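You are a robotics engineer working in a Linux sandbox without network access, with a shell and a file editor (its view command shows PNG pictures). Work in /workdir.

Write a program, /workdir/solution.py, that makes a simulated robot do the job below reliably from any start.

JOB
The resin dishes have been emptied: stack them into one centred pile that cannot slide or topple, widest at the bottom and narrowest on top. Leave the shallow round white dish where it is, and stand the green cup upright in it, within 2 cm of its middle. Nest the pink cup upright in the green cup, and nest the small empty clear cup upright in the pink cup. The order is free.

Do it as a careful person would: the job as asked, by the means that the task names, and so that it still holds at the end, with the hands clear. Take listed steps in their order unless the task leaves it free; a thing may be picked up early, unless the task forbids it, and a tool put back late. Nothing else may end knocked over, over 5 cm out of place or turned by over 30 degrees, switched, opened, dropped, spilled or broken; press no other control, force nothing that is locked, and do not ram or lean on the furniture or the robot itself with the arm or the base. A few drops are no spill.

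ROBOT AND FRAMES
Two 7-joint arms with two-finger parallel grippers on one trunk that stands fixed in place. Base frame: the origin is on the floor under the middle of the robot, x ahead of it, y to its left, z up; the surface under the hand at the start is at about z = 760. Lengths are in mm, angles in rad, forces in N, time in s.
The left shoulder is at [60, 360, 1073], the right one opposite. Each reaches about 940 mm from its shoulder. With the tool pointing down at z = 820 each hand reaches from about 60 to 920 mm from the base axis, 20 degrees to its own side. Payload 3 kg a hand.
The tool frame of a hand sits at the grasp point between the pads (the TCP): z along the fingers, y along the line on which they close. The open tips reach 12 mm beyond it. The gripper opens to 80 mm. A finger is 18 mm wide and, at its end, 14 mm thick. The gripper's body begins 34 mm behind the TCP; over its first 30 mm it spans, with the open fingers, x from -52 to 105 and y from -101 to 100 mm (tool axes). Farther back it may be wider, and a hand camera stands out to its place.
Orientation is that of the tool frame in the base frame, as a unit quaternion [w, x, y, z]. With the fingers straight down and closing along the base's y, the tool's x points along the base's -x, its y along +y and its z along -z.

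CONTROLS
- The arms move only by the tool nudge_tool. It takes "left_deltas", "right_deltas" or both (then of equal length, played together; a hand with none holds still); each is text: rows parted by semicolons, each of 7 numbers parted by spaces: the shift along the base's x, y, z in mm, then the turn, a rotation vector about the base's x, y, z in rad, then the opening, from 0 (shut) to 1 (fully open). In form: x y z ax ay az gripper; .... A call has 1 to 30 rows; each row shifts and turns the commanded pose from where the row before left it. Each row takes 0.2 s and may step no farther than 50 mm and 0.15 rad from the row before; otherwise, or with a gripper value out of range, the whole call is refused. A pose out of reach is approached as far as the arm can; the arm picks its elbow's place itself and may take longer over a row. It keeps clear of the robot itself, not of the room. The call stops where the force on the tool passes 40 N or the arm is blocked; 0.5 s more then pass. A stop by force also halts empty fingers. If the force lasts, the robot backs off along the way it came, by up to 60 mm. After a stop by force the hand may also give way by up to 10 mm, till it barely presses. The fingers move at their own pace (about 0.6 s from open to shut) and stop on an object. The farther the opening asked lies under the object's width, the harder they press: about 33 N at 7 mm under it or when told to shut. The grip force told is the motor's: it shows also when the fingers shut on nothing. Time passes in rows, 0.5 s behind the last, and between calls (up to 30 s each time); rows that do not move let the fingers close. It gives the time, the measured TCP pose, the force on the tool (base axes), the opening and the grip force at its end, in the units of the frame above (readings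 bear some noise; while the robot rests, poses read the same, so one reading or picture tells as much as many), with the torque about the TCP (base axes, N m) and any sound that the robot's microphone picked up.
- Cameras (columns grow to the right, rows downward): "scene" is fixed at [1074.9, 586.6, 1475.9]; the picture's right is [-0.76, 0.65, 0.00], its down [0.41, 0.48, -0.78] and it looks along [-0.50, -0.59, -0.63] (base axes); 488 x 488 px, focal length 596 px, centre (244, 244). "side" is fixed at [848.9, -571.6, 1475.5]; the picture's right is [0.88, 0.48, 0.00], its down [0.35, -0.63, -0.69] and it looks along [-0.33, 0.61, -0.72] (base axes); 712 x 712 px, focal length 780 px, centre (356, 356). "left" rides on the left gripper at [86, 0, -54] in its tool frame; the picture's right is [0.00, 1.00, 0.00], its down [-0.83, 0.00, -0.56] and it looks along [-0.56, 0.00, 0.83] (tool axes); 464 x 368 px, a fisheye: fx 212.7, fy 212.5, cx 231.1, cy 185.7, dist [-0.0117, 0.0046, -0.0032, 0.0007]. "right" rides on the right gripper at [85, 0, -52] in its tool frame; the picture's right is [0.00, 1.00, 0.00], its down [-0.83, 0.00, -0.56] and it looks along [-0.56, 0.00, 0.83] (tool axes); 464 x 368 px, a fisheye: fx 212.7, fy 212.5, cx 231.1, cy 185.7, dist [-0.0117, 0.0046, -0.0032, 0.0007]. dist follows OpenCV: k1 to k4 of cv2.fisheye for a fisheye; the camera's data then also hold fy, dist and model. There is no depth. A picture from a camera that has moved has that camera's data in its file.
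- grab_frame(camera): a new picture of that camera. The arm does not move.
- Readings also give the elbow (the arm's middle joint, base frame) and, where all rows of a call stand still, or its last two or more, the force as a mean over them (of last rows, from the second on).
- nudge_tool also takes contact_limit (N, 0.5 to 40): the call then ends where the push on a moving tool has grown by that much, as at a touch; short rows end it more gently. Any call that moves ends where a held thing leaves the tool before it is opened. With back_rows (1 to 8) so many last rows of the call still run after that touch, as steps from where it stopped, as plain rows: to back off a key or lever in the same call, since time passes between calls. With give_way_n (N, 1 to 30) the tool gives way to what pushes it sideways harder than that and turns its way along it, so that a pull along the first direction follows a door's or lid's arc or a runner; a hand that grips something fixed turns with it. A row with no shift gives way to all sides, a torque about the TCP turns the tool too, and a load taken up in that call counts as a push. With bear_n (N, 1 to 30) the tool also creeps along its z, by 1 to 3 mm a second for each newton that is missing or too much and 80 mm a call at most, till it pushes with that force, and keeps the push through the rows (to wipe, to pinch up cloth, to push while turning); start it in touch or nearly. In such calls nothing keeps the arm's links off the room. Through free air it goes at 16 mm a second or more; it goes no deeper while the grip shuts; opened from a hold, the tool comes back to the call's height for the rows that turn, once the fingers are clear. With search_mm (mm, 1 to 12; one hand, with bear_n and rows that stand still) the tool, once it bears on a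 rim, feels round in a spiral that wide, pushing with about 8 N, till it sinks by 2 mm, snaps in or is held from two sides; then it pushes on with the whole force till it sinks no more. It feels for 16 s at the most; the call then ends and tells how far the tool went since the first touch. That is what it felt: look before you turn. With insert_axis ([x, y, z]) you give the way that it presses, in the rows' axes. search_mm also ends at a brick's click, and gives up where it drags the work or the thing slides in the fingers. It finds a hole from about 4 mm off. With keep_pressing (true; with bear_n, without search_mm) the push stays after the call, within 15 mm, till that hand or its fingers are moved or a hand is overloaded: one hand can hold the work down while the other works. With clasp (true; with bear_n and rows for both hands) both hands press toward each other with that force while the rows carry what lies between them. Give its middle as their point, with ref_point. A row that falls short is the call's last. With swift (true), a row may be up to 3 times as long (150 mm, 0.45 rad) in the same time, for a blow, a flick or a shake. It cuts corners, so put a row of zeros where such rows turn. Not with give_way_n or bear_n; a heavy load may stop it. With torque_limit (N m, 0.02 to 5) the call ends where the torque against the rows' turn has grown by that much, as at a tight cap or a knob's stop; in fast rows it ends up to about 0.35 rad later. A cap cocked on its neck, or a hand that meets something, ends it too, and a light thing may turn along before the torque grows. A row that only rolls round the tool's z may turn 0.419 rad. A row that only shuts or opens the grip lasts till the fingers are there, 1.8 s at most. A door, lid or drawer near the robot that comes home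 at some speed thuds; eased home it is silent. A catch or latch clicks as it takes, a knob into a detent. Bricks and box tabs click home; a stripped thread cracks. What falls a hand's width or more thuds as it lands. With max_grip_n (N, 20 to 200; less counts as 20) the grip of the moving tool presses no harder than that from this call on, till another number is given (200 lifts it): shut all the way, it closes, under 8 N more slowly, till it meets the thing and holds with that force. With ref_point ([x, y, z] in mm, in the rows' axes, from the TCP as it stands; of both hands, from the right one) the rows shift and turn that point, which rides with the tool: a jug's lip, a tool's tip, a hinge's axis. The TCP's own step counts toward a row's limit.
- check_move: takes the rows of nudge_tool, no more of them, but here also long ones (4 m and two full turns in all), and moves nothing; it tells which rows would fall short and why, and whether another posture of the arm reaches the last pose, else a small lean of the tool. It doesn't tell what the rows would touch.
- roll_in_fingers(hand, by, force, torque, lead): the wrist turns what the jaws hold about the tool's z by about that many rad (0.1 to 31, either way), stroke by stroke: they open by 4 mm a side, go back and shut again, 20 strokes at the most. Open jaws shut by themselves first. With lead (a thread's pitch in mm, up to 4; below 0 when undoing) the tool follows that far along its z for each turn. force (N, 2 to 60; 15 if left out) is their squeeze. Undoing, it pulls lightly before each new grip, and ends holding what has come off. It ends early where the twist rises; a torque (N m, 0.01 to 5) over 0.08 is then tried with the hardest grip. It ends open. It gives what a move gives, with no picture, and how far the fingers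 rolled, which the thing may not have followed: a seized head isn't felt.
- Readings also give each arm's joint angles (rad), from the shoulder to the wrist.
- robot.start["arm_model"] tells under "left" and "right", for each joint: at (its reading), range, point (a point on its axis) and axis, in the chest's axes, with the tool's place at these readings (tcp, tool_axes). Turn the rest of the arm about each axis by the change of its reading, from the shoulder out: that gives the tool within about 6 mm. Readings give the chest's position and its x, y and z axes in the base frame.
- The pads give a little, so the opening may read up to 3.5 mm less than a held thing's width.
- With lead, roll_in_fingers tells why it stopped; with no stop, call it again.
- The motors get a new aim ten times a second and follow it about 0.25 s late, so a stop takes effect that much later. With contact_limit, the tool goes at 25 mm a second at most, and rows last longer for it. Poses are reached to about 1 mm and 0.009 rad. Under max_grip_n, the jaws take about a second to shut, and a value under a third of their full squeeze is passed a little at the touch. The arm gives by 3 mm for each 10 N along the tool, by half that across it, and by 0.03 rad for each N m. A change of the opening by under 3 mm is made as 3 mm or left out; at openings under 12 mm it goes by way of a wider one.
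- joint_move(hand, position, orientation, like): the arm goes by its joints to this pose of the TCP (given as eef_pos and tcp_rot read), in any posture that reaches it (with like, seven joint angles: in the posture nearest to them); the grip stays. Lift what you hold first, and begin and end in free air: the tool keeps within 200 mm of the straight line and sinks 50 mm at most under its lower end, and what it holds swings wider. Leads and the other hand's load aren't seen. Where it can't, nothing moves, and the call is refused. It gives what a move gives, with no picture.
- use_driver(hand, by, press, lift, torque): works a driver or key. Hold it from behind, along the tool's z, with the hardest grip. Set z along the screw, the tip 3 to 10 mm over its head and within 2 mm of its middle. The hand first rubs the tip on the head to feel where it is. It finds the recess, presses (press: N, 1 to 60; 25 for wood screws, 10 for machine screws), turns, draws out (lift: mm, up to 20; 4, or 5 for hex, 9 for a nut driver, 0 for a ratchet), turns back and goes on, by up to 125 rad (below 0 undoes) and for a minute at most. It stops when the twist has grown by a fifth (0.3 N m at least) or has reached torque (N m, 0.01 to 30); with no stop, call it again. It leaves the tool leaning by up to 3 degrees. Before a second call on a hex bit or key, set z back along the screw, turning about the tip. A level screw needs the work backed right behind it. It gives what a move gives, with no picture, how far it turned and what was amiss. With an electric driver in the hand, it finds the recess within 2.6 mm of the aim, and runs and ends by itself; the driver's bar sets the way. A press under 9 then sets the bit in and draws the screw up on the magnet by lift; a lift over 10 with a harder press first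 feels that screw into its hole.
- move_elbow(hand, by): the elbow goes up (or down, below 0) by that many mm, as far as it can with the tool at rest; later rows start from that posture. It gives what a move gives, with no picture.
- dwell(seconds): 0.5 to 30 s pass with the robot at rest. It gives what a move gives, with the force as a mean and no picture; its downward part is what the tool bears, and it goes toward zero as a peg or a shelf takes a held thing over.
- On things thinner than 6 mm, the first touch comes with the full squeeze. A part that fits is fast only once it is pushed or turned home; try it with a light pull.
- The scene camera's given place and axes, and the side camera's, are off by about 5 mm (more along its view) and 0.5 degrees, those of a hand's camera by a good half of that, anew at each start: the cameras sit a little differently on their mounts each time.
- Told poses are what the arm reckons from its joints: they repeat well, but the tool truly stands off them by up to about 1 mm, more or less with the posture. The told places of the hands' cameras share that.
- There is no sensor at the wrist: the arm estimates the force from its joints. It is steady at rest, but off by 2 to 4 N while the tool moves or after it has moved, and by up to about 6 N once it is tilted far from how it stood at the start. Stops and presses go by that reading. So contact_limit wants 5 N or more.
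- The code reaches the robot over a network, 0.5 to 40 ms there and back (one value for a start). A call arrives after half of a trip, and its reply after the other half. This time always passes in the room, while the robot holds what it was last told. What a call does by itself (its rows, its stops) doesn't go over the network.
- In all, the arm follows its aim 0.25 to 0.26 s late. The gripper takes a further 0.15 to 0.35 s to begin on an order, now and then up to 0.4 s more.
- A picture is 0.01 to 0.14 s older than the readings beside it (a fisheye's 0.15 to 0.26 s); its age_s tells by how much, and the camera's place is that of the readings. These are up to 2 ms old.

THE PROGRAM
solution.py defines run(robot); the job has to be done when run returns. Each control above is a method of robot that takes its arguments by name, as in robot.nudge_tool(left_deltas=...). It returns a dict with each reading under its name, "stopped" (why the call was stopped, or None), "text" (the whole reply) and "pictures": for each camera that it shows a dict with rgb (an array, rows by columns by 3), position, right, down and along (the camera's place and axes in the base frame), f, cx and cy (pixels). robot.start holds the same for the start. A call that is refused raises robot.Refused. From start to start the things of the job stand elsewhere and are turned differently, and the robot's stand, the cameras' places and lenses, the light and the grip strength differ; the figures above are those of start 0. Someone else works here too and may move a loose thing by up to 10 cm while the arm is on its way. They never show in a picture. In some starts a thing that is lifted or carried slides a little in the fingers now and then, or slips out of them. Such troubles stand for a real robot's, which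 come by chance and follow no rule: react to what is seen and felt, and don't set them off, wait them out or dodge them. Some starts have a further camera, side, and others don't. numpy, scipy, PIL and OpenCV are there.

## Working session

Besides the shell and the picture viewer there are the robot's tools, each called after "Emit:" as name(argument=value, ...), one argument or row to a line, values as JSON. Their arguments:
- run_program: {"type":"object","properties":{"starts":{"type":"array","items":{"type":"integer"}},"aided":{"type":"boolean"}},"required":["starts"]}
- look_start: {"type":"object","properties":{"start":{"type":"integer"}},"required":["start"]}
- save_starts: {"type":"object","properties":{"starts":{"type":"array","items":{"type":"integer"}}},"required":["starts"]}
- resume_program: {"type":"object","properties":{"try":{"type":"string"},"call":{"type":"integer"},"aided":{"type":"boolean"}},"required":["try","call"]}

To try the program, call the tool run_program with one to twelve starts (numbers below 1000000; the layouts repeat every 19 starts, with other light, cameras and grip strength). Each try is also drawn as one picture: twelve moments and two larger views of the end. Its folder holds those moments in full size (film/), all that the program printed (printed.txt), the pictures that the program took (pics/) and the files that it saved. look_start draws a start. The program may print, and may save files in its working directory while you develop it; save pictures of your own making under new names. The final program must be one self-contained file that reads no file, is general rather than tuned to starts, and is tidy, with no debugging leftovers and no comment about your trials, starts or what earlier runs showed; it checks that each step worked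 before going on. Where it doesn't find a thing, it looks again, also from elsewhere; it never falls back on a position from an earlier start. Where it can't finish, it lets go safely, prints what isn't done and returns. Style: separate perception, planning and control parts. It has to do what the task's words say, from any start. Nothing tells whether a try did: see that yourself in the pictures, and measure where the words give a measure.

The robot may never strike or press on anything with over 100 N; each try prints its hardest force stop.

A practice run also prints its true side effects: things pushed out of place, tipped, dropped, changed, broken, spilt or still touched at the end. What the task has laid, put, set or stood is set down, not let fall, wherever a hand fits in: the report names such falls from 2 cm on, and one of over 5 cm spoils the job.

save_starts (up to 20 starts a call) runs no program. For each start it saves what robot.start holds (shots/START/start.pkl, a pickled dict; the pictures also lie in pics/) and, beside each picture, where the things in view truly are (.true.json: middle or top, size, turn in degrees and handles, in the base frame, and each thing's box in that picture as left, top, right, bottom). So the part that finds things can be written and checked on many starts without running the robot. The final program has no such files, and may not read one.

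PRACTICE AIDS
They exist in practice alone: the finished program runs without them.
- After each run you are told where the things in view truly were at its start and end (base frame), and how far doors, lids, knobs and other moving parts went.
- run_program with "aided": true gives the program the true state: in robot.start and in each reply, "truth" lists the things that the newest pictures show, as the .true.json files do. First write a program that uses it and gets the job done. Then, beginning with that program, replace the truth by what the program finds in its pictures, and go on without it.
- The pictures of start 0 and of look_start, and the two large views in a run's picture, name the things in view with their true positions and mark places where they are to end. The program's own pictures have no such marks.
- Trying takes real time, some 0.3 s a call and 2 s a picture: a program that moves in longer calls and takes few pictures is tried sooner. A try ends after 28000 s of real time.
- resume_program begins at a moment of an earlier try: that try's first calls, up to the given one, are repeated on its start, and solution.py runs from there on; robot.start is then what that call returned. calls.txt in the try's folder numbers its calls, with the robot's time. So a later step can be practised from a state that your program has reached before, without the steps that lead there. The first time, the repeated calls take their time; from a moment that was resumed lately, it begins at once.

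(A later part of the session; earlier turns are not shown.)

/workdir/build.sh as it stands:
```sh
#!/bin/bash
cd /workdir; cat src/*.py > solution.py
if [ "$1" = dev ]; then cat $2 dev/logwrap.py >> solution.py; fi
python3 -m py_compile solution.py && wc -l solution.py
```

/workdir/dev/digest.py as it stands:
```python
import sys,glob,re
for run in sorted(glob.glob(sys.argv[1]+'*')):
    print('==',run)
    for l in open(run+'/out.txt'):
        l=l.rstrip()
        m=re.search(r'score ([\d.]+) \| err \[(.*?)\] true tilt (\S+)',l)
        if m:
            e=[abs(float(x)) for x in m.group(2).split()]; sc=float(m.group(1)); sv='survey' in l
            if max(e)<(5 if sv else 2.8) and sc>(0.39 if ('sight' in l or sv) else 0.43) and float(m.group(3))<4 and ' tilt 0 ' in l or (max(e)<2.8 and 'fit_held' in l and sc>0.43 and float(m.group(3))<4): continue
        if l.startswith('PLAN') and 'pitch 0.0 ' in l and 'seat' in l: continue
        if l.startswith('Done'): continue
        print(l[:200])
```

```bash
cd /workdir; python3 dev/digest.py runs/023_ | grep -v "update white dish" | cut -c1-170
```

```text
== runs/023_start0
INJECT drop pink cup 78 mm before the goal
Setback: the cup slipped out of the fingers.
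END [([588.0, -187.0, 768.0], 0), ([589.0, -187.0, 792.0], 0), ([589.0, -187.0, 816.0], 1), ([589.0, -187.0, 828.0], 2)]
== runs/023_start1
INJECT drop clear cup 28 mm before the goal
Setback: the cup slipped out of the fingers.
  #80 t101.4 locate update clear cup [ 561.7 -178.1  862.5] tilt 49 score 0.41 | err [ 0.7 -1.1  0.5] true tilt 52 (13.4s)
PLAN clear cup right pitch -0.7 yaws 1.57 0.00 (array([ 560., -360.]), 0.0) effort 11.5 (4.3s)
  #84 t127.1 refit confirm clear cup [ 561.7 -178.   862.6] tilt 50 score 0.49 | err [ 0.7 -1.   0.6] true tilt 52 (0.0s)
  #86 t128.1 refit confirm clear cup [ 561.7 -178.   862.6] tilt 50 score 0.49 | err [ 0.7 -1.   0.6] true tilt 52 (0.1s)
  #90 t133.1 fit_held pick clear cup [ 561.2 -179.9  862.7] tilt 52 score 0.49 | err [ 0.2 -2.9  0.7] true tilt 52 (0.1s)
  #96 t139.5 fit_held check_grip clear cup [ 560.1 -175.4  891.3] tilt 53 score 0.46 | err [ 0.1  1.6 -0.7] true tilt 52 (0.1s)
  #131 t181.4 locate update clear cup [ 561.2 -174.3  826.5] tilt 0 score 0.42 | err [ 1.2 -0.3 -2.5] true tilt 1 (0.3s)
END [([560.0, -175.0, 768.0], 0), ([560.0, -174.0, 792.0], 0), ([560.0, -174.0, 817.0], 0), ([560.0, -174.0, 829.0], 1)]
== runs/023_start10
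INJECT drop green cup 86 mm before the goal
Setback: the cup slipped out of the fingers.
  #34 t46.5 refit confirm green cup [ 583.4 -139.7  787.5] tilt 0 score 0.61 | err [ 0.4  3.3 -0.5] true tilt 0 (0.0s)
END [([590.0, -56.0, 768.0], 0), ([591.0, -57.0, 792.0], 0), ([591.0, -57.0, 816.0], 0), ([591.0, -57.0, 829.0], 1)]
== runs/023_start12
INJECT drop pink cup 54 mm before the goal
  #48 t63.3 STOP set_fingers<take_hold<pick<transfer: stopped in row 2 (left hand): the held thing left the tool; the commanded pose is now the measured one
Setback: the cup slipped out of the fingers.
  #61 t77.3 locate update pink cup [611.2  42.7 792.7] tilt 82 score 0.61 | err [ 1.2 -0.3 -0.3] true tilt 81 (1.2s)
PLAN pink cup left pitch -1.05 yaws -2.09 0.87 (array([640.,  80.]), 0.0) effort 15.7 (3.2s)
  #64 t85.9 refit confirm pink cup [610.3  42.8 792.7] tilt 81 score 0.66 | err [ 0.3 -0.2 -0.3] true tilt 81 (0.0s)
  #66 t87.9 refit confirm pink cup [610.7  43.7 794.6] tilt 81 score 0.65 | err [0.7 0.7 1.6] true tilt 81 (0.1s)
  #69 t92.0 fit_held pick pink cup [611.1  44.4 793.9] tilt 81 score 0.48 | err [1.1 1.4 0.9] true tilt 81 (0.1s)
  #75 t99.0 fit_held check_grip pink cup [610.7  43.9 860.3] tilt 81 score 0.45 | err [0.7 0.9 0.3] true tilt 82 (0.1s)
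  #78 t108.4 fit_held check_grip pink cup [641.2  79.4 827.1] tilt 1 score 0.49 | err [ 0.2 -1.6  3.1] true tilt 1 (0.1s)
  #142 t184.1 locate update clear cup [609.3 -46.5 826.5] tilt 0 score 0.43 | err [ 1.3 -0.5 -2.5] true tilt 2 (0.3s)
END [([606.0, -46.0, 768.0], 0), ([607.0, -47.0, 792.0], 0), ([607.0, -47.0, 816.0], 0), ([608.0, -46.0, 829.0], 2)]
== runs/023_start3
INJECT drop clear cup 49 mm before the goal
Setback: the cup slipped out of the fingers.
  #84 t106.0 locate update clear cup [705.8  14.2 789.3] tilt 83 score 0.47 | err [ 0.8  0.2 -1.7] true tilt 83 (1.2s)
PLAN clear cup left pitch -1.05 yaws -1.75 0.70 (array([640., 120.]), 0.0) effort 16.0 (2.5s)
  #87 t113.4 refit confirm clear cup [704.6  13.7 789.3] tilt 80 score 0.44 | err [-0.4 -0.3 -1.7] true tilt 83 (0.0s)
  #89 t115.2 refit confirm clear cup [704.6  13.7 789.3] tilt 80 score 0.40 | err [-0.4 -0.3 -1.7] true tilt 83 (0.1s)
  #91 t118.5 fit_held pick clear cup [705.3  16.  789.8] tilt 82 score 0.40 | err [ 0.3  2.  -1.2] true tilt 83 (0.1s)
  #97 t125.5 fit_held check_grip clear cup [703.5  13.1 884.4] tilt 84 score 0.40 | err [-1.5 -0.9 -0.6] true tilt 83 (0.1s)
  #136 t182.0 locate update clear cup [681.  -73.5 826.5] tilt 0 score 0.41 | err [-0.   0.5 -1.5] true tilt 2 (0.2s)
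END [([679.0, -74.0, 768.0], 0), ([681.0, -74.0, 792.0], 0), ([681.0, -74.0, 816.0], 0), ([681.0, -74.0, 828.0], 2)]
== runs/023_start5
INJECT drop pink cup 10 mm before the goal
  #38 t54.4 refit confirm pink cup [508.1 158.6 787.5] tilt 0 score 0.59 | err [ 3.1 -1.4 -0.5] true tilt 0 (0.0s)
Setback: the cup slipped out of the fingers.
END [([541.0, 5.0, 768.0], 0), ([543.0, 6.0, 792.0], 0), ([543.0, 6.0, 816.0], 1), ([543.0, 5.0, 828.0], 1)]
== runs/023_start6
INJECT drop pink cup 68 mm before the goal
PLAN pink cup right pitch 0.3 yaws 0.35 0.35 seat effort 7.5 (0.0s)
Setback: the cup slipped out of the fingers.
  #56 t66.3 locate update pink cup [687.2 -68.7 794.9] tilt 21 score 0.58 | err [ 1.2  1.3 -1.1] true tilt 22 (13.5s)
PLAN pink cup right pitch 0.17 yaws 0.52 0.35 seat effort 6.3 (0.0s)
  #59 t81.4 refit confirm pink cup [687.3 -68.9 794.9] tilt 21 score 0.57 | err [ 1.3  1.1 -1.1] true tilt 22 (0.0s)
  #61 t83.3 refit confirm pink cup [687.2 -69.1 795. ] tilt 21 score 0.56 | err [ 1.2  0.9 -1. ] true tilt 22 (0.1s)
  #64 t87.0 fit_held pick pink cup [687.1 -69.1 795.5] tilt 21 score 0.45 | err [ 1.1  0.9 -0.5] true tilt 22 (0.1s)
  #69 t94.5 STOP follow<go<transfer<advance: stopped in row 5 (right hand): the held thing left the tool; the commanded pose is now the measured one
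Setback: the cup slipped out of the fingers.
  #76 t101.5 locate update pink cup [ 739.6 -116.6  792.7] tilt 82 score 0.62 | err [ 1.6  0.4 -0.3] true tilt 81 (1.1s)
PLAN pink cup right pitch -1.4 yaws -3.14 0.00 (array([ 720., -280.]), 1.4) effort 17.9 (4.9s)
  #79 t113.3 refit confirm pink cup [ 737.5 -114.3  792.7] tilt 81 score 0.65 | err [-0.5  2.7 -0.3] true tilt 81 (0.0s)
  #81 t115.2 refit confirm pink cup [ 738.2 -115.3  793.6] tilt 81 score 0.60 | err [0.2 1.7 0.6] true tilt 81 (0.1s)
  #85 t120.2 fit_held pick pink cup [ 740.  -116.3  795. ] tilt 80 score 0.50 | err [2.  0.7 2. ] true tilt 81 (0.1s)
  #91 t127.6 fit_held check_grip pink cup [ 740.2 -115.4  822.9] tilt 87 score 0.45 | err [ 3.2  0.6 -0.1] true tilt 90 (0.1s)
  #92 t129.6 STOP follow<go<carry<transfer: stopped in row 5 (right hand): the held thing left the tool; the commanded pose is now the measured one
  #96 t137.5 fit_held check_grip pink cup [ 721.8 -279.9  825. ] tilt 87 score 0.48 | err [-1.2  1.1  3. ] true tilt 86 (0.1s)
  #105 t147.8 locate update pink cup [ 727.1 -280.8  792.7] tilt 82 score 0.64 | err [ 1.1 -0.8 -0.3] true tilt 82 (1.3s)
PLAN pink cup right pitch -1.05 yaws 0.17 -1.22 (array([ 720., -280.]), 0.0) effort 13.0 (3.6s)
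  #108 t154.4 refit confirm pink cup [ 727.1 -280.4  792.7] tilt 82 score 0.64 | err [ 1.1 -0.4 -0.3] true tilt 82 (0.0s)
  #110 t156.3 refit confirm pink cup [ 725.9 -280.   793.8] tilt 82 score 0.63 | err [-0.1  0.   0.8] true tilt 82 (0.1s)
  #114 t161.4 fit_held pick pink cup [ 724.3 -280.3  792.8] tilt 81 score 0.49 | err [-1.7 -0.3 -0.2] true tilt 82 (0.1s)
  #120 t168.4 fit_held check_grip pink cup [ 724.5 -280.5  817.6] tilt 73 score 0.48 | err [-2.5  0.5 -2.4] true tilt 82 (0.1s)
  #122 t174.1 fit_held check_grip pink cup [ 721.5 -278.9  819.9] tilt 0 score 0.49 | err [-0.5  5.1  3.9] true tilt 9 (0.1s)
  #145 t204.0 STOP follow<go<carry<aim: stopped in row 15 (right hand): the held thing left the tool; the commanded pose is now the measured one
  #184 t251.0 locate update clear cup [ 616.1 -102.2  826.5] tilt 0 score 0.42 | err [-0.9 -1.2 -1.5] true tilt 0 (0.3s)
END [([615.0, -101.0, 768.0], 0), ([617.0, -101.0, 792.0], 0), ([617.0, -101.0, 816.0], 1), ([617.0, -101.0, 828.0], 0)]
== runs/023_start8
INJECT drop pink cup 37 mm before the goal
Setback: the cup slipped out of the fingers.
  #58 t71.8 locate update pink cup [676.   10.5 792.7] tilt 82 score 0.60 | err [ 2.  -0.5 -0.3] true tilt 81 (1.2s)
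PLAN pink cup right pitch 0.7 yaws 1.75 0.52 (array([600., -40.]), 0.0) effort 24.4 (3.4s)
  #62 t83.1 refit confirm pink cup [674.9  11.5 792.6] tilt 82 score 0.64 | err [ 0.9  0.5 -0.4] true tilt 81 (0.0s)
  #64 t85.1 refit confirm pink cup [674.7  10.6 792.7] tilt 82 score 0.63 | err [ 0.7 -0.4 -0.3] true tilt 81 (0.1s)
  #68 t90.4 fit_held pick pink cup [674.5  11.2 793.4] tilt 81 score 0.55 | err [-0.5 -0.8  0.4] true tilt 81 (0.1s)
  #74 t96.5 fit_held check_grip pink cup [674.7   8.9 862. ] tilt 82 score 0.48 | err [-0.3 -1.1 -1. ] true tilt 81 (0.1s)
PLAN clear cup left pitch 0.17 yaws -0.35 -0.52 seat effort 6.5 (0.0s)
  #118 t150.9 refit confirm clear cup [650.2 185.  792.5] tilt 0 score 0.51 | err [-2.8 -0.  -0.5] true tilt 0 (0.1s)
  #139 t176.9 locate update clear cup [716.5 -67.1 826.5] tilt 0 score 0.43 | err [-1.5 -1.1 -2.5] true tilt 1 (0.3s)
END [([717.0, -66.0, 768.0], 0), ([718.0, -66.0, 792.0], 0), ([718.0, -66.0, 816.0], 0), ([718.0, -66.0, 829.0], 1)]
```

```bash
cd /workdir; rm -rf src_v5; cp -r src src_v5; ./build.sh; awk 'length>120{print FILENAME": "FNR": "length}' solution.py; python3 -m pyflakes solution.py 2>&1 | head; python3 - <<'E'
import ast,collections,re
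src=open('solution.py').read(); t=ast.parse(src)
names=collections.Counter(re.findall(r'[A-Za-z_]\w*',src))
defs=[n.name for n in ast.walk(t) if isinstance(n,(ast.FunctionDef,ast.ClassDef))]
defs+=[x.id for n in ast.walk(t) if isinstance(n,ast.Assign) for tt in n.targets for x in ast.walk(tt) if isinstance(x,ast.Name)]
print('used once:',sorted({d for d in defs if names[d]<2}))
for f in ast.walk(t):
    if isinstance(f,ast.FunctionDef):
        loads={x.id for x in ast.walk(f) if isinstance(x,ast.Name) and isinstance(x.ctx,ast.Load)}
        stores={x.id for x in ast.walk(f) if isinstance(x,ast.Name) and isinstance(x.ctx,ast.Store)}|{a.arg for a in f.args.args}
        u=stores-loads-{'_','self','cls'}
        if u: print(f.name,u)
E
grep -n -i -E "open\(|pickle|truth|start [0-9]|trial|debug|todo" solution.py; python3 --version
```

```text
1188 solution.py
python3.13: No module named pyflakes
used once: ['__call__', 'run']
416:        trials = seeds[:, None] + steps
417:        merits = merit(trials.reshape(-1, size)).reshape(len(seeds), -1)
418:        seeds, merits = trials[np.arange(len(seeds)), merits.argmax(1)], merits.max(1)
Python 3.13.15
```

```bash
cd /workdir; sed -i 's/\btrials\b/guesses/g' src/b_perception.py; ./build.sh; awk 'length>120' solution.py; tail -20 solution.py; md5sum solution.py
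```

```text
1188 solution.py
            except Setback as setback:
                print(f"Setback: {setback}.")

    def finish(self):
        for arm in self.arms.values():
            arm.let_go()
            arm.park()


def run(robot):
    job = Job(robot)
    for step in (job.work, job.finish):
        try:
            step()
        except (Setback, robot.Refused) as trouble:
            print(f"Stopped: {trouble}.")
    for cup in job.undone():
        print(f"Not done: the {cup.name} is not nested in the {BELOW[cup].name}.")
    if not job.undone():
        print("Done: the green, pink and clear cups are nested in the white dish.")
1de7ab28f213d57c1f069c81190f8924  solution.py
```

Emit:
run_program(
  starts=[200,201,202,203,204,205,206,207,208,209],
)

```text
start 200: the program ran to its end; ended at 116 s after 90 calls; force stops 0; side effects: none; picture: runs/024_start200/film.png
truly, at the start (base frame, mm): green silicone cup middle [566.0, -311.0, 788.0], turned 26.0 degrees; coaster mould middle [590.0, -56.0, 768.0], turned 51.0 degrees; pink silicone cup middle [576.0, 85.0, 788.0], turned 152.0 degrees; spare cup middle [633.0, 291.0, 793.0], turned 178.0 degrees
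truly, at the end (base frame, mm): green silicone cup middle [591.0, -57.0, 792.0], turned 51.0 degrees; coaster mould middle [590.0, -56.0, 768.0], turned 51.0 degrees; pink silicone cup middle [591.0, -57.0, 817.0], turned 163.0 degrees; spare cup middle [591.0, -57.0, 829.0], turned 144.0 degrees; silver key clip middle [555.0, -661.0, 762.0], turned -90.0 degrees; stir stick middle [584.0, 682.0, 761.0], turned -94.0 degrees; brass key clip middle [545.0, -706.0, 762.0], turned -90.0 degrees; stir stick middle [616.0, 690.0, 761.0], turned -89.0 degrees; stir stick middle [648.0, 682.0, 761.0], turned -92.0 degrees; art brush middle [745.0, -540.0, 765.0], turned -88.0 degrees; timer dial middle [515.0, 790.0, 808.0], turned to 0.0 degrees (shut 0.0, open 355.0); oval flag charm middle [682.0, -791.0, 912.0], turned -90.0 degrees; kitchen scale tare button middle [759.0, 365.0, 779.0], slid to -0.0 (shut 0.0, open 2.0); sanding block middle [700.0, -685.0, 775.0], turned 0.0 degrees; stir stick middle [680.0, 690.0, 761.0], turned -87.0 degrees; kitchen timer middle [515.0, 790.0, 777.0], turned -90.0 degrees
truly, parts that move: kitchen scale tare button slides from 0 (shut) to 2 (open) mm: -0 at the start, -0 to -0 on the way, -0 at the end; letter mould left edge turns from 0 (shut) to 80 (open) degrees: 0 at the start, 0 to 0 on the way, 0 at the end; letter mould right edge turns from 0 (shut) to 80 (open) degrees: 0 at the start, 0 to 0 on the way, 0 at the end; charm mould left edge turns from 0 (shut) to 80 (open) degrees: 0 at the start, 0 to 0 on the way, 0 at the end; charm mould right edge turns from 0 (shut) to 80 (open) degrees: -0 at the start, -0 to -0 on the way, -0 at the end; timer dial turns from 0 (shut) to 355 (open) degrees: 0 at the start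, 0 to 0 on the way, 0 at the end
Done: the green, pink and clear cups are nested in the white dish.

start 201: the program ran to its end; ended at 116 s after 88 calls; force stops 0; side effects: none; picture: runs/024_start201/film.png
truly, at the start (base frame, mm): green silicone cup middle [615.0, -226.0, 788.0], turned -107.0 degrees; coaster mould middle [611.0, -74.0, 768.0], turned -65.0 degrees; pink silicone cup middle [822.0, -29.0, 788.0], turned 109.0 degrees; spare cup middle [748.0, 312.0, 793.0], turned 135.0 degrees
truly, at the end (base frame, mm): green silicone cup middle [610.0, -74.0, 792.0], turned -86.0 degrees; coaster mould middle [611.0, -74.0, 768.0], turned -65.0 degrees; pink silicone cup middle [610.0, -74.0, 816.0], turned 118.0 degrees; spare cup middle [609.0, -73.0, 829.0], turned 95.0 degrees; silver key clip middle [655.0, -661.0, 762.0], turned -90.0 degrees; brass key clip middle [645.0, -706.0, 762.0], turned -90.0 degrees; stir stick middle [684.0, 682.0, 761.0], turned -94.0 degrees; oval flag charm middle [782.0, -791.0, 912.0], turned -90.0 degrees; key ring middle [614.0, -824.0, 766.0], turned 35.0 degrees
truly, parts that move: kitchen scale tare button slides from 0 (shut) to 2 (open) mm: -0 at the start, -0 to -0 on the way, -0 at the end; letter mould left edge turns from 0 (shut) to 80 (open) degrees: 0 at the start, 0 to 0 on the way, 0 at the end; letter mould right edge turns from 0 (shut) to 80 (open) degrees: 0 at the start, 0 to 0 on the way, 0 at the end; charm mould right edge turns from 0 (shut) to 80 (open) degrees: -0 at the start, -0 to -0 on the way, -0 at the end; charm mould left edge turns from 0 (shut) to 80 (open) degrees: 0 at the start, 0 to 0 on the way, 0 at the end; timer dial turns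 from 0 (shut) to 355 (open) degrees: 0 at the start, 0 to 0 on the way, 0 at the end
Done: the green, pink and clear cups are nested in the white dish.

start 202: the program ran to its end; ended at 112 s after 85 calls; force stops 0; side effects: none; picture: runs/024_start202/film.png
truly, at the start (base frame, mm): green silicone cup middle [615.0, -314.0, 788.0], turned 51.0 degrees; coaster mould middle [606.0, -46.0, 768.0], turned -9.0 degrees; pink silicone cup middle [724.0, 82.0, 788.0], turned 173.0 degrees; spare cup middle [738.0, 276.0, 793.0], turned 144.0 degrees; kitchen scale tare button middle [859.0, 315.0, 779.0], slid to -0.0 (shut 0.0, open 2.0)
truly, at the end (base frame, mm): green silicone cup middle [608.0, -46.0, 792.0], turned 81.0 degrees; coaster mould middle [606.0, -46.0, 768.0], turned -9.0 degrees; pink silicone cup middle [608.0, -46.0, 816.0], turned 156.0 degrees; spare cup middle [608.0, -47.0, 829.0], turned 113.0 degrees; stir stick middle [684.0, 632.0, 761.0], turned -94.0 degrees; silver key clip middle [655.0, -711.0, 762.0], turned -90.0 degrees; brass key clip middle [645.0, -756.0, 762.0], turned -90.0 degrees
truly, parts that move: kitchen scale tare button slides from 0 (shut) to 2 (open) mm: -0 at the start, -0 to -0 on the way, -0 at the end; letter mould left edge turns from 0 (shut) to 80 (open) degrees: 0 at the start, 0 to 0 on the way, 0 at the end; letter mould right edge turns from 0 (shut) to 80 (open) degrees: 0 at the start, 0 to 0 on the way, 0 at the end; charm mould right edge turns from 0 (shut) to 80 (open) degrees: -0 at the start, -0 to -0 on the way, -0 at the end; charm mould left edge turns from 0 (shut) to 80 (open) degrees: 0 at the start, 0 to 0 on the way, 0 at the end; timer dial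 turns from 0 (shut) to 355 (open) degrees: 0 at the start, 0 to 0 on the way, 0 at the end
Done: the green, pink and clear cups are nested in the white dish.

start 203: the program ran to its end; ended at 135 s after 88 calls; force stops 0; side effects: none; picture: runs/024_start203/film.png
truly, at the start (base frame, mm): green silicone cup middle [660.0, -288.0, 788.0], turned 58.0 degrees; coaster mould middle [766.0, -75.0, 768.0], turned 6.0 degrees; pink silicone cup middle [760.0, 158.0, 788.0], turned -83.0 degrees; spare cup middle [704.0, 314.0, 793.0], turned -58.0 degrees; kitchen scale tare button middle [809.0, 365.0, 779.0], slid to -0.0 (shut 0.0, open 2.0)
truly, at the end (base frame, mm): green silicone cup middle [765.0, -77.0, 792.0], turned 66.0 degrees; coaster mould middle [766.0, -75.0, 768.0], turned 6.0 degrees; pink silicone cup middle [765.0, -77.0, 816.0], turned -135.0 degrees; spare cup middle [765.0, -77.0, 829.0], turned -97.0 degrees; silver key clip middle [605.0, -661.0, 762.0], turned -90.0 degrees; brass key clip middle [595.0, -706.0, 762.0], turned -90.0 degrees; stir stick middle [634.0, 682.0, 761.0], turned -94.0 degrees; stir stick middle [666.0, 690.0, 761.0], turned -89.0 degrees; timer dial middle [565.0, 790.0, 808.0], turned to 0.0 degrees (shut 0.0, open 355.0); stir stick middle [698.0, 682.0, 761.0], turned -92.0 degrees; kitchen timer middle [565.0, 790.0, 777.0], turned -90.0 degrees; art brush middle [795.0, -540.0, 765.0], turned -88.0 degrees; oval flag charm middle [732.0, -791.0, 912.0], turned -90.0 degrees; stir stick middle [730.0, 690.0, 761.0], turned -87.0 degrees; sanding block middle [750.0, -685.0, 775.0], turned 0.0 degrees; kitchen scale tare button middle [809.0, 365.0, 779.0], slid to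 -0.0 (shut 0.0, open 2.0)
truly, parts that move: kitchen scale tare button slides from 0 (shut) to 2 (open) mm: -0 at the start, -0 to -0 on the way, -0 at the end; letter mould left edge turns from 0 (shut) to 80 (open) degrees: 0 at the start, 0 to 0 on the way, 0 at the end; letter mould right edge turns from 0 (shut) to 80 (open) degrees: 0 at the start, 0 to 0 on the way, 0 at the end; charm mould left edge turns from 0 (shut) to 80 (open) degrees: 0 at the start, 0 to 0 on the way, 0 at the end; charm mould right edge turns from 0 (shut) to 80 (open) degrees: -0 at the start, -0 to -0 on the way, -0 at the end; timer dial turns from 0 (shut) to 355 (open) degrees: 0 at the start, 0 to 0 on the way, 0 at the end
Done: the green, pink and clear cups are nested in the white dish.

start 204: the program ran to its end; ended at 116 s after 88 calls; force stops 0; side effects: none; picture: runs/024_start204/film.png
truly, at the start (base frame, mm): green silicone cup middle [726.0, -310.0, 788.0], turned -65.0 degrees; coaster mould middle [577.0, -79.0, 768.0], turned -173.0 degrees; pink silicone cup middle [758.0, 28.0, 788.0], turned -35.0 degrees; spare cup middle [582.0, 240.0, 793.0], turned -35.0 degrees; kitchen scale tare button middle [809.0, 315.0, 779.0], slid to -0.0 (shut 0.0, open 2.0); resin l letter middle [869.0, 27.0, 766.0], turned -90.0 degrees; letter mould left edge middle [893.0, 166.0, 765.0], turned to 0.0 degrees (shut 0.0, open 80.0); letter mould middle [895.0, 100.0, 765.0], turned -90.0 degrees; letter mould right edge middle [894.0, 32.0, 765.0], turned to 0.0 degrees (shut 0.0, open 80.0)
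truly, at the end (base frame, mm): green silicone cup middle [578.0, -80.0, 792.0], turned -36.0 degrees; coaster mould middle [577.0, -79.0, 768.0], turned -173.0 degrees; pink silicone cup middle [578.0, -80.0, 816.0], turned -44.0 degrees; spare cup middle [578.0, -80.0, 829.0], turned -66.0 degrees; silver key clip middle [605.0, -711.0, 762.0], turned -90.0 degrees; brass key clip middle [595.0, -756.0, 762.0], turned -90.0 degrees; art brush middle [795.0, -590.0, 765.0], turned -88.0 degrees; sanding block middle [750.0, -735.0, 775.0], turned 0.0 degrees
truly, parts that move: kitchen scale tare button slides from 0 (shut) to 2 (open) mm: -0 at the start, -0 to -0 on the way, -0 at the end; letter mould left edge turns from 0 (shut) to 80 (open) degrees: 0 at the start, 0 to 0 on the way, 0 at the end; letter mould right edge turns from 0 (shut) to 80 (open) degrees: 0 at the start, 0 to 0 on the way, 0 at the end; charm mould right edge turns from 0 (shut) to 80 (open) degrees: -0 at the start, -0 to -0 on the way, -0 at the end; charm mould left edge turns from 0 (shut) to 80 (open) degrees: 0 at the start, 0 to 0 on the way, 0 at the end; timer dial turns from 0 (shut) to 355 (open) degrees: 0 at the start, 0 to 0 on the way, 0 at the end
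Done: the green, pink and clear cups are nested in the white dish.

start 205: the program ran to its end; ended at 119 s after 90 calls; force stops 0; side effects: none; picture: runs/024_start205/film.png
truly, at the start (base frame, mm): green silicone cup middle [749.0, -114.0, 788.0], turned -147.0 degrees; coaster mould middle [611.0, -160.0, 768.0], turned -21.0 degrees; pink silicone cup middle [778.0, 105.0, 788.0], turned -4.0 degrees; spare cup middle [662.0, 308.0, 793.0], turned -147.0 degrees
truly, at the end (base frame, mm): green silicone cup middle [613.0, -161.0, 792.0], turned -148.0 degrees; coaster mould middle [611.0, -160.0, 768.0], turned -21.0 degrees; pink silicone cup middle [613.0, -161.0, 816.0], turned -23.0 degrees; spare cup middle [613.0, -160.0, 828.0], turned -178.0 degrees; stir stick middle [684.0, 632.0, 761.0], turned -94.0 degrees; kitchen timer middle [615.0, 740.0, 777.0], turned -90.0 degrees; stir stick middle [716.0, 640.0, 761.0], turned -89.0 degrees; silver key clip middle [655.0, -711.0, 762.0], turned -90.0 degrees; stir stick middle [748.0, 632.0, 761.0], turned -92.0 degrees; brass key clip middle [645.0, -756.0, 762.0], turned -90.0 degrees; stir stick middle [780.0, 640.0, 761.0], turned -87.0 degrees
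truly, parts that move: kitchen scale tare button slides from 0 (shut) to 2 (open) mm: -0 at the start, -0 to -0 on the way, -0 at the end; letter mould left edge turns from 0 (shut) to 80 (open) degrees: 0 at the start, 0 to 0 on the way, 0 at the end; letter mould right edge turns from 0 (shut) to 80 (open) degrees: 0 at the start, 0 to 0 on the way, 0 at the end; charm mould right edge turns from 0 (shut) to 80 (open) degrees: -0 at the start, -0 to -0 on the way, -0 at the end; charm mould left edge turns from 0 (shut) to 80 (open) degrees: 0 at the start, 0 to 0 on the way, 0 at the end; timer dial turns from 0 (shut) to 355 (open) degrees: 0 at the start, 0 to 0 on the way, 0 at the end
Done: the green, pink and clear cups are nested in the white dish.

start 206: the program ran to its end; ended at 109 s after 87 calls; force stops 0; side effects: none; picture: runs/024_start206/film.png
truly, at the start (base frame, mm): green silicone cup middle [495.0, -351.0, 788.0], turned -16.0 degrees; coaster mould middle [533.0, -139.0, 768.0], turned -165.0 degrees; pink silicone cup middle [534.0, 146.0, 788.0], turned 108.0 degrees; spare cup middle [701.0, 79.0, 793.0], turned -116.0 degrees; resin l letter middle [819.0, 76.0, 766.0], turned -90.0 degrees; kitchen scale tare button middle [759.0, 365.0, 779.0], slid to -0.0 (shut 0.0, open 2.0); letter mould middle [845.0, 150.0, 765.0], turned -90.0 degrees; letter mould left edge middle [843.0, 216.0, 765.0], turned to 0.0 degrees (shut 0.0, open 80.0); letter mould right edge middle [844.0, 82.0, 765.0], turned to 0.0 degrees (shut 0.0, open 80.0); art brush middle [745.0, -540.0, 765.0], turned -88.0 degrees; rough glitter coaster middle [818.0, -505.0, 764.0], turned -90.0 degrees; charm mould left edge middle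 [845.0, -18.0, 762.0], turned to 0.0 degrees (shut 0.0, open 80.0); block mould middle [880.0, -235.0, 773.0], turned -86.0 degrees
truly, at the end (base frame, mm): green silicone cup middle [533.0, -139.0, 792.0], turned 13.0 degrees; coaster mould middle [533.0, -139.0, 768.0], turned -165.0 degrees; pink silicone cup middle [533.0, -138.0, 816.0], turned 87.0 degrees; spare cup middle [534.0, -139.0, 828.0], turned -147.0 degrees; silver key clip middle [555.0, -661.0, 762.0], turned -90.0 degrees; stir stick middle [584.0, 682.0, 761.0], turned -94.0 degrees; brass key clip middle [545.0, -706.0, 762.0], turned -90.0 degrees; stir stick middle [616.0, 690.0, 761.0], turned -89.0 degrees; stir stick middle [648.0, 682.0, 761.0], turned -92.0 degrees; art brush middle [745.0, -540.0, 765.0], turned -88.0 degrees; timer dial middle [515.0, 790.0, 808.0], turned to 0.0 degrees (shut 0.0, open 355.0); oval flag charm middle [682.0, -791.0, 912.0], turned -90.0 degrees; kitchen scale tare button middle [759.0, 365.0, 779.0], slid to -0.0 (shut 0.0, open 2.0); sanding block middle [700.0, -685.0, 775.0], turned 0.0 degrees; stir stick middle [680.0, 690.0, 761.0], turned -87.0 degrees; kitchen timer middle [515.0, 790.0, 777.0], turned -90.0 degrees
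truly, parts that move: kitchen scale tare button slides from 0 (shut) to 2 (open) mm: -0 at the start, -0 to -0 on the way, -0 at the end; letter mould left edge turns from 0 (shut) to 80 (open) degrees: 0 at the start, 0 to 0 on the way, 0 at the end; letter mould right edge turns from 0 (shut) to 80 (open) degrees: 0 at the start, 0 to 0 on the way, 0 at the end; charm mould left edge turns from 0 (shut) to 80 (open) degrees: 0 at the start, 0 to 0 on the way, 0 at the end; charm mould right edge turns from 0 (shut) to 80 (open) degrees: -0 at the start, -0 to -0 on the way, -0 at the end; timer dial turns from 0 (shut) to 355 (open) degrees: 0 at the start, 0 to 0 on the way, 0 at the end; silver key clip gate turns from 0 (shut) to 30 (open) degrees: -0 at the start, -0 to -0 on the way, -0 at the end; brass key clip gate turns from 0 (shut) to 30 (open) degrees: -0 at the start, -0 to -0 on the way, -0 at the end
Done: the green, pink and clear cups are nested in the white dish.

start 207: the program ran to its end; ended at 159 s after 98 calls; force stops 0; side effects: none; picture: runs/024_start207/film.png
truly, at the start (base frame, mm): green silicone cup middle [719.0, -325.0, 788.0], turned 167.0 degrees; coaster mould middle [808.0, -7.0, 768.0], turned 2.0 degrees; pink silicone cup middle [626.0, 129.0, 788.0], turned 21.0 degrees; spare cup middle [722.0, 435.0, 793.0], turned 89.0 degrees
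truly, at the end (base frame, mm): green silicone cup middle [809.0, -8.0, 792.0], turned -173.0 degrees; coaster mould middle [808.0, -7.0, 768.0], turned 2.0 degrees; pink silicone cup middle [810.0, -8.0, 816.0], turned 9.0 degrees; spare cup middle [810.0, -8.0, 828.0], turned 49.0 degrees; silver key clip middle [655.0, -611.0, 762.0], turned -90.0 degrees; brass key clip middle [645.0, -656.0, 762.0], turned -90.0 degrees; oval flag charm middle [782.0, -741.0, 912.0], turned -90.0 degrees; stir stick middle [684.0, 732.0, 761.0], turned -94.0 degrees; key ring middle [669.0, -751.0, 766.0], turned -90.0 degrees; key ring middle [642.0, -774.0, 766.0], turned -65.0 degrees; sanding block middle [800.0, -635.0, 775.0], turned 0.0 degrees; fittings tray middle [645.0, -790.0, 768.0], turned -90.0 degrees; stir stick middle [716.0, 740.0, 761.0], turned -89.0 degrees; timer dial middle [615.0, 840.0, 808.0], turned to 0.0 degrees (shut 0.0, open 355.0); key ring middle [671.0, -784.0, 766.0], turned -50.0 degrees; key ring middle [641.0, -803.0, 766.0], turned -40.0 degrees
truly, parts that move: kitchen scale tare button slides from 0 (shut) to 2 (open) mm: -0 at the start, -0 to -0 on the way, -0 at the end; letter mould left edge turns from 0 (shut) to 80 (open) degrees: 0 at the start, 0 to 0 on the way, 0 at the end; letter mould right edge turns from 0 (shut) to 80 (open) degrees: 0 at the start, 0 to 0 on the way, 0 at the end; charm mould left edge turns from 0 (shut) to 80 (open) degrees: 0 at the start, 0 to 0 on the way, 0 at the end; charm mould right edge turns from 0 (shut) to 80 (open) degrees: -0 at the start, -0 to -0 on the way, -0 at the end; timer dial turns from 0 (shut) to 355 (open) degrees: 0 at the start, 0 to 0 on the way, 0 at the end; silver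 key clip gate turns from 0 (shut) to 30 (open) degrees: -0 at the start, -0 to -0 on the way, -0 at the end; brass key clip gate turns from 0 (shut) to 30 (open) degrees: -0 at the start, -0 to -0 on the way, -0 at the end
Done: the green, pink and clear cups are nested in the white dish.

start 208: the program ran to its end; ended at 115 s after 89 calls; force stops 0; side effects: none; picture: runs/024_start208/film.png
truly, at the start (base frame, mm): green silicone cup middle [695.0, -319.0, 788.0], turned 94.0 degrees; coaster mould middle [644.0, 29.0, 768.0], turned 153.0 degrees; pink silicone cup middle [593.0, 183.0, 788.0], turned 164.0 degrees; spare cup middle [743.0, 220.0, 793.0], turned 10.0 degrees; resin l letter middle [869.0, 126.0, 766.0], turned -90.0 degrees; letter mould left edge middle [893.0, 266.0, 765.0], turned to 0.0 degrees (shut 0.0, open 80.0); letter mould middle [895.0, 200.0, 765.0], turned -90.0 degrees
truly, at the end (base frame, mm): green silicone cup middle [645.0, 29.0, 792.0], turned 125.0 degrees; coaster mould middle [644.0, 29.0, 768.0], turned 153.0 degrees; pink silicone cup middle [645.0, 29.0, 817.0], turned 165.0 degrees; spare cup middle [645.0, 29.0, 829.0], turned -11.0 degrees; silver key clip middle [605.0, -611.0, 762.0], turned -90.0 degrees; brass key clip middle [595.0, -656.0, 762.0], turned -90.0 degrees; oval flag charm middle [732.0, -741.0, 912.0], turned -90.0 degrees; key ring middle [591.0, -745.0, 766.0], turned -91.0 degrees; sanding block middle [750.0, -635.0, 775.0], turned 0.0 degrees; key ring middle [619.0, -751.0, 766.0], turned -90.0 degrees; key ring middle [564.0, -774.0, 766.0], turned 35.0 degrees; key ring middle [592.0, -774.0, 766.0], turned -65.0 degrees; art brush middle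 [795.0, -490.0, 765.0], turned -88.0 degrees; kitchen scale tare button middle [809.0, 415.0, 779.0], slid to -0.0 (shut 0.0, open 2.0); fittings tray middle [595.0, -790.0, 768.0], turned -90.0 degrees; key ring middle [621.0, -785.0, 766.0], turned -50.0 degrees
truly, parts that move: letter mould left edge turns from 0 (shut) to 80 (open) degrees: 0 at the start, 0 to 0 on the way, 0 at the end; letter mould right edge turns from 0 (shut) to 80 (open) degrees: 0 at the start, 0 to 0 on the way, 0 at the end; charm mould left edge turns from 0 (shut) to 80 (open) degrees: 0 at the start, 0 to 0 on the way, 0 at the end; kitchen scale tare button slides from 0 (shut) to 2 (open) mm: -0 at the start, -0 to -0 on the way, -0 at the end; charm mould right edge turns from 0 (shut) to 80 (open) degrees: -0 at the start, -0 to -0 on the way, -0 at the end; brass key clip gate turns from 0 (shut) to 30 (open) degrees: -0 at the start, -0 to -0 on the way, -0 at the end
Done: the green, pink and clear cups are nested in the white dish.

start 209: the program ran to its end; ended at 134 s after 92 calls; force stops 0; side effects: none; picture: runs/024_start209/film.png
truly, at the start (base frame, mm): green silicone cup middle [759.0, -212.0, 788.0], turned -10.0 degrees; coaster mould middle [588.0, -186.0, 768.0], turned 0.0 degrees; pink silicone cup middle [764.0, 95.0, 788.0], turned -70.0 degrees; spare cup middle [663.0, 376.0, 793.0], turned 154.0 degrees; kitchen scale tare button middle [809.0, 365.0, 779.0], slid to -0.0 (shut 0.0, open 2.0); resin l letter middle [869.0, 77.0, 766.0], turned -90.0 degrees
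truly, at the end (base frame, mm): green silicone cup middle [590.0, -187.0, 792.0], turned 0.0 degrees; coaster mould middle [588.0, -186.0, 768.0], turned 0.0 degrees; pink silicone cup middle [590.0, -187.0, 816.0], turned -101.0 degrees; spare cup middle [590.0, -186.0, 828.0], turned 106.0 degrees; silver key clip middle [605.0, -661.0, 762.0], turned -90.0 degrees; brass key clip middle [595.0, -706.0, 762.0], turned -90.0 degrees; art brush middle [795.0, -540.0, 765.0], turned -88.0 degrees; oval flag charm middle [732.0, -791.0, 912.0], turned -90.0 degrees; sanding block middle [750.0, -685.0, 775.0], turned 0.0 degrees; key ring middle [592.0, -795.0, 766.0], turned -91.0 degrees; kitchen scale tare button middle [809.0, 365.0, 779.0], slid to -0.0 (shut 0.0, open 2.0); key ring middle [619.0, -801.0, 766.0], turned -90.0 degrees; key ring middle [564.0, -824.0, 766.0], turned 35.0 degrees; key ring middle [592.0, -824.0, 766.0], turned -65.0 degrees
truly, parts that move: kitchen scale tare button slides from 0 (shut) to 2 (open) mm: -0 at the start, -0 to -0 on the way, -0 at the end; letter mould left edge turns from 0 (shut) to 80 (open) degrees: 0 at the start, 0 to 0 on the way, 0 at the end; letter mould right edge turns from 0 (shut) to 80 (open) degrees: 0 at the start, 0 to 0 on the way, 0 at the end; charm mould left edge turns from 0 (shut) to 80 (open) degrees: 0 at the start, 0 to 0 on the way, 0 at the end; charm mould right edge turns from 0 (shut) to 80 (open) degrees: -0 at the start, -0 to -0 on the way, -0 at the end
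Done: the green, pink and clear cups are nested in the white dish.
```

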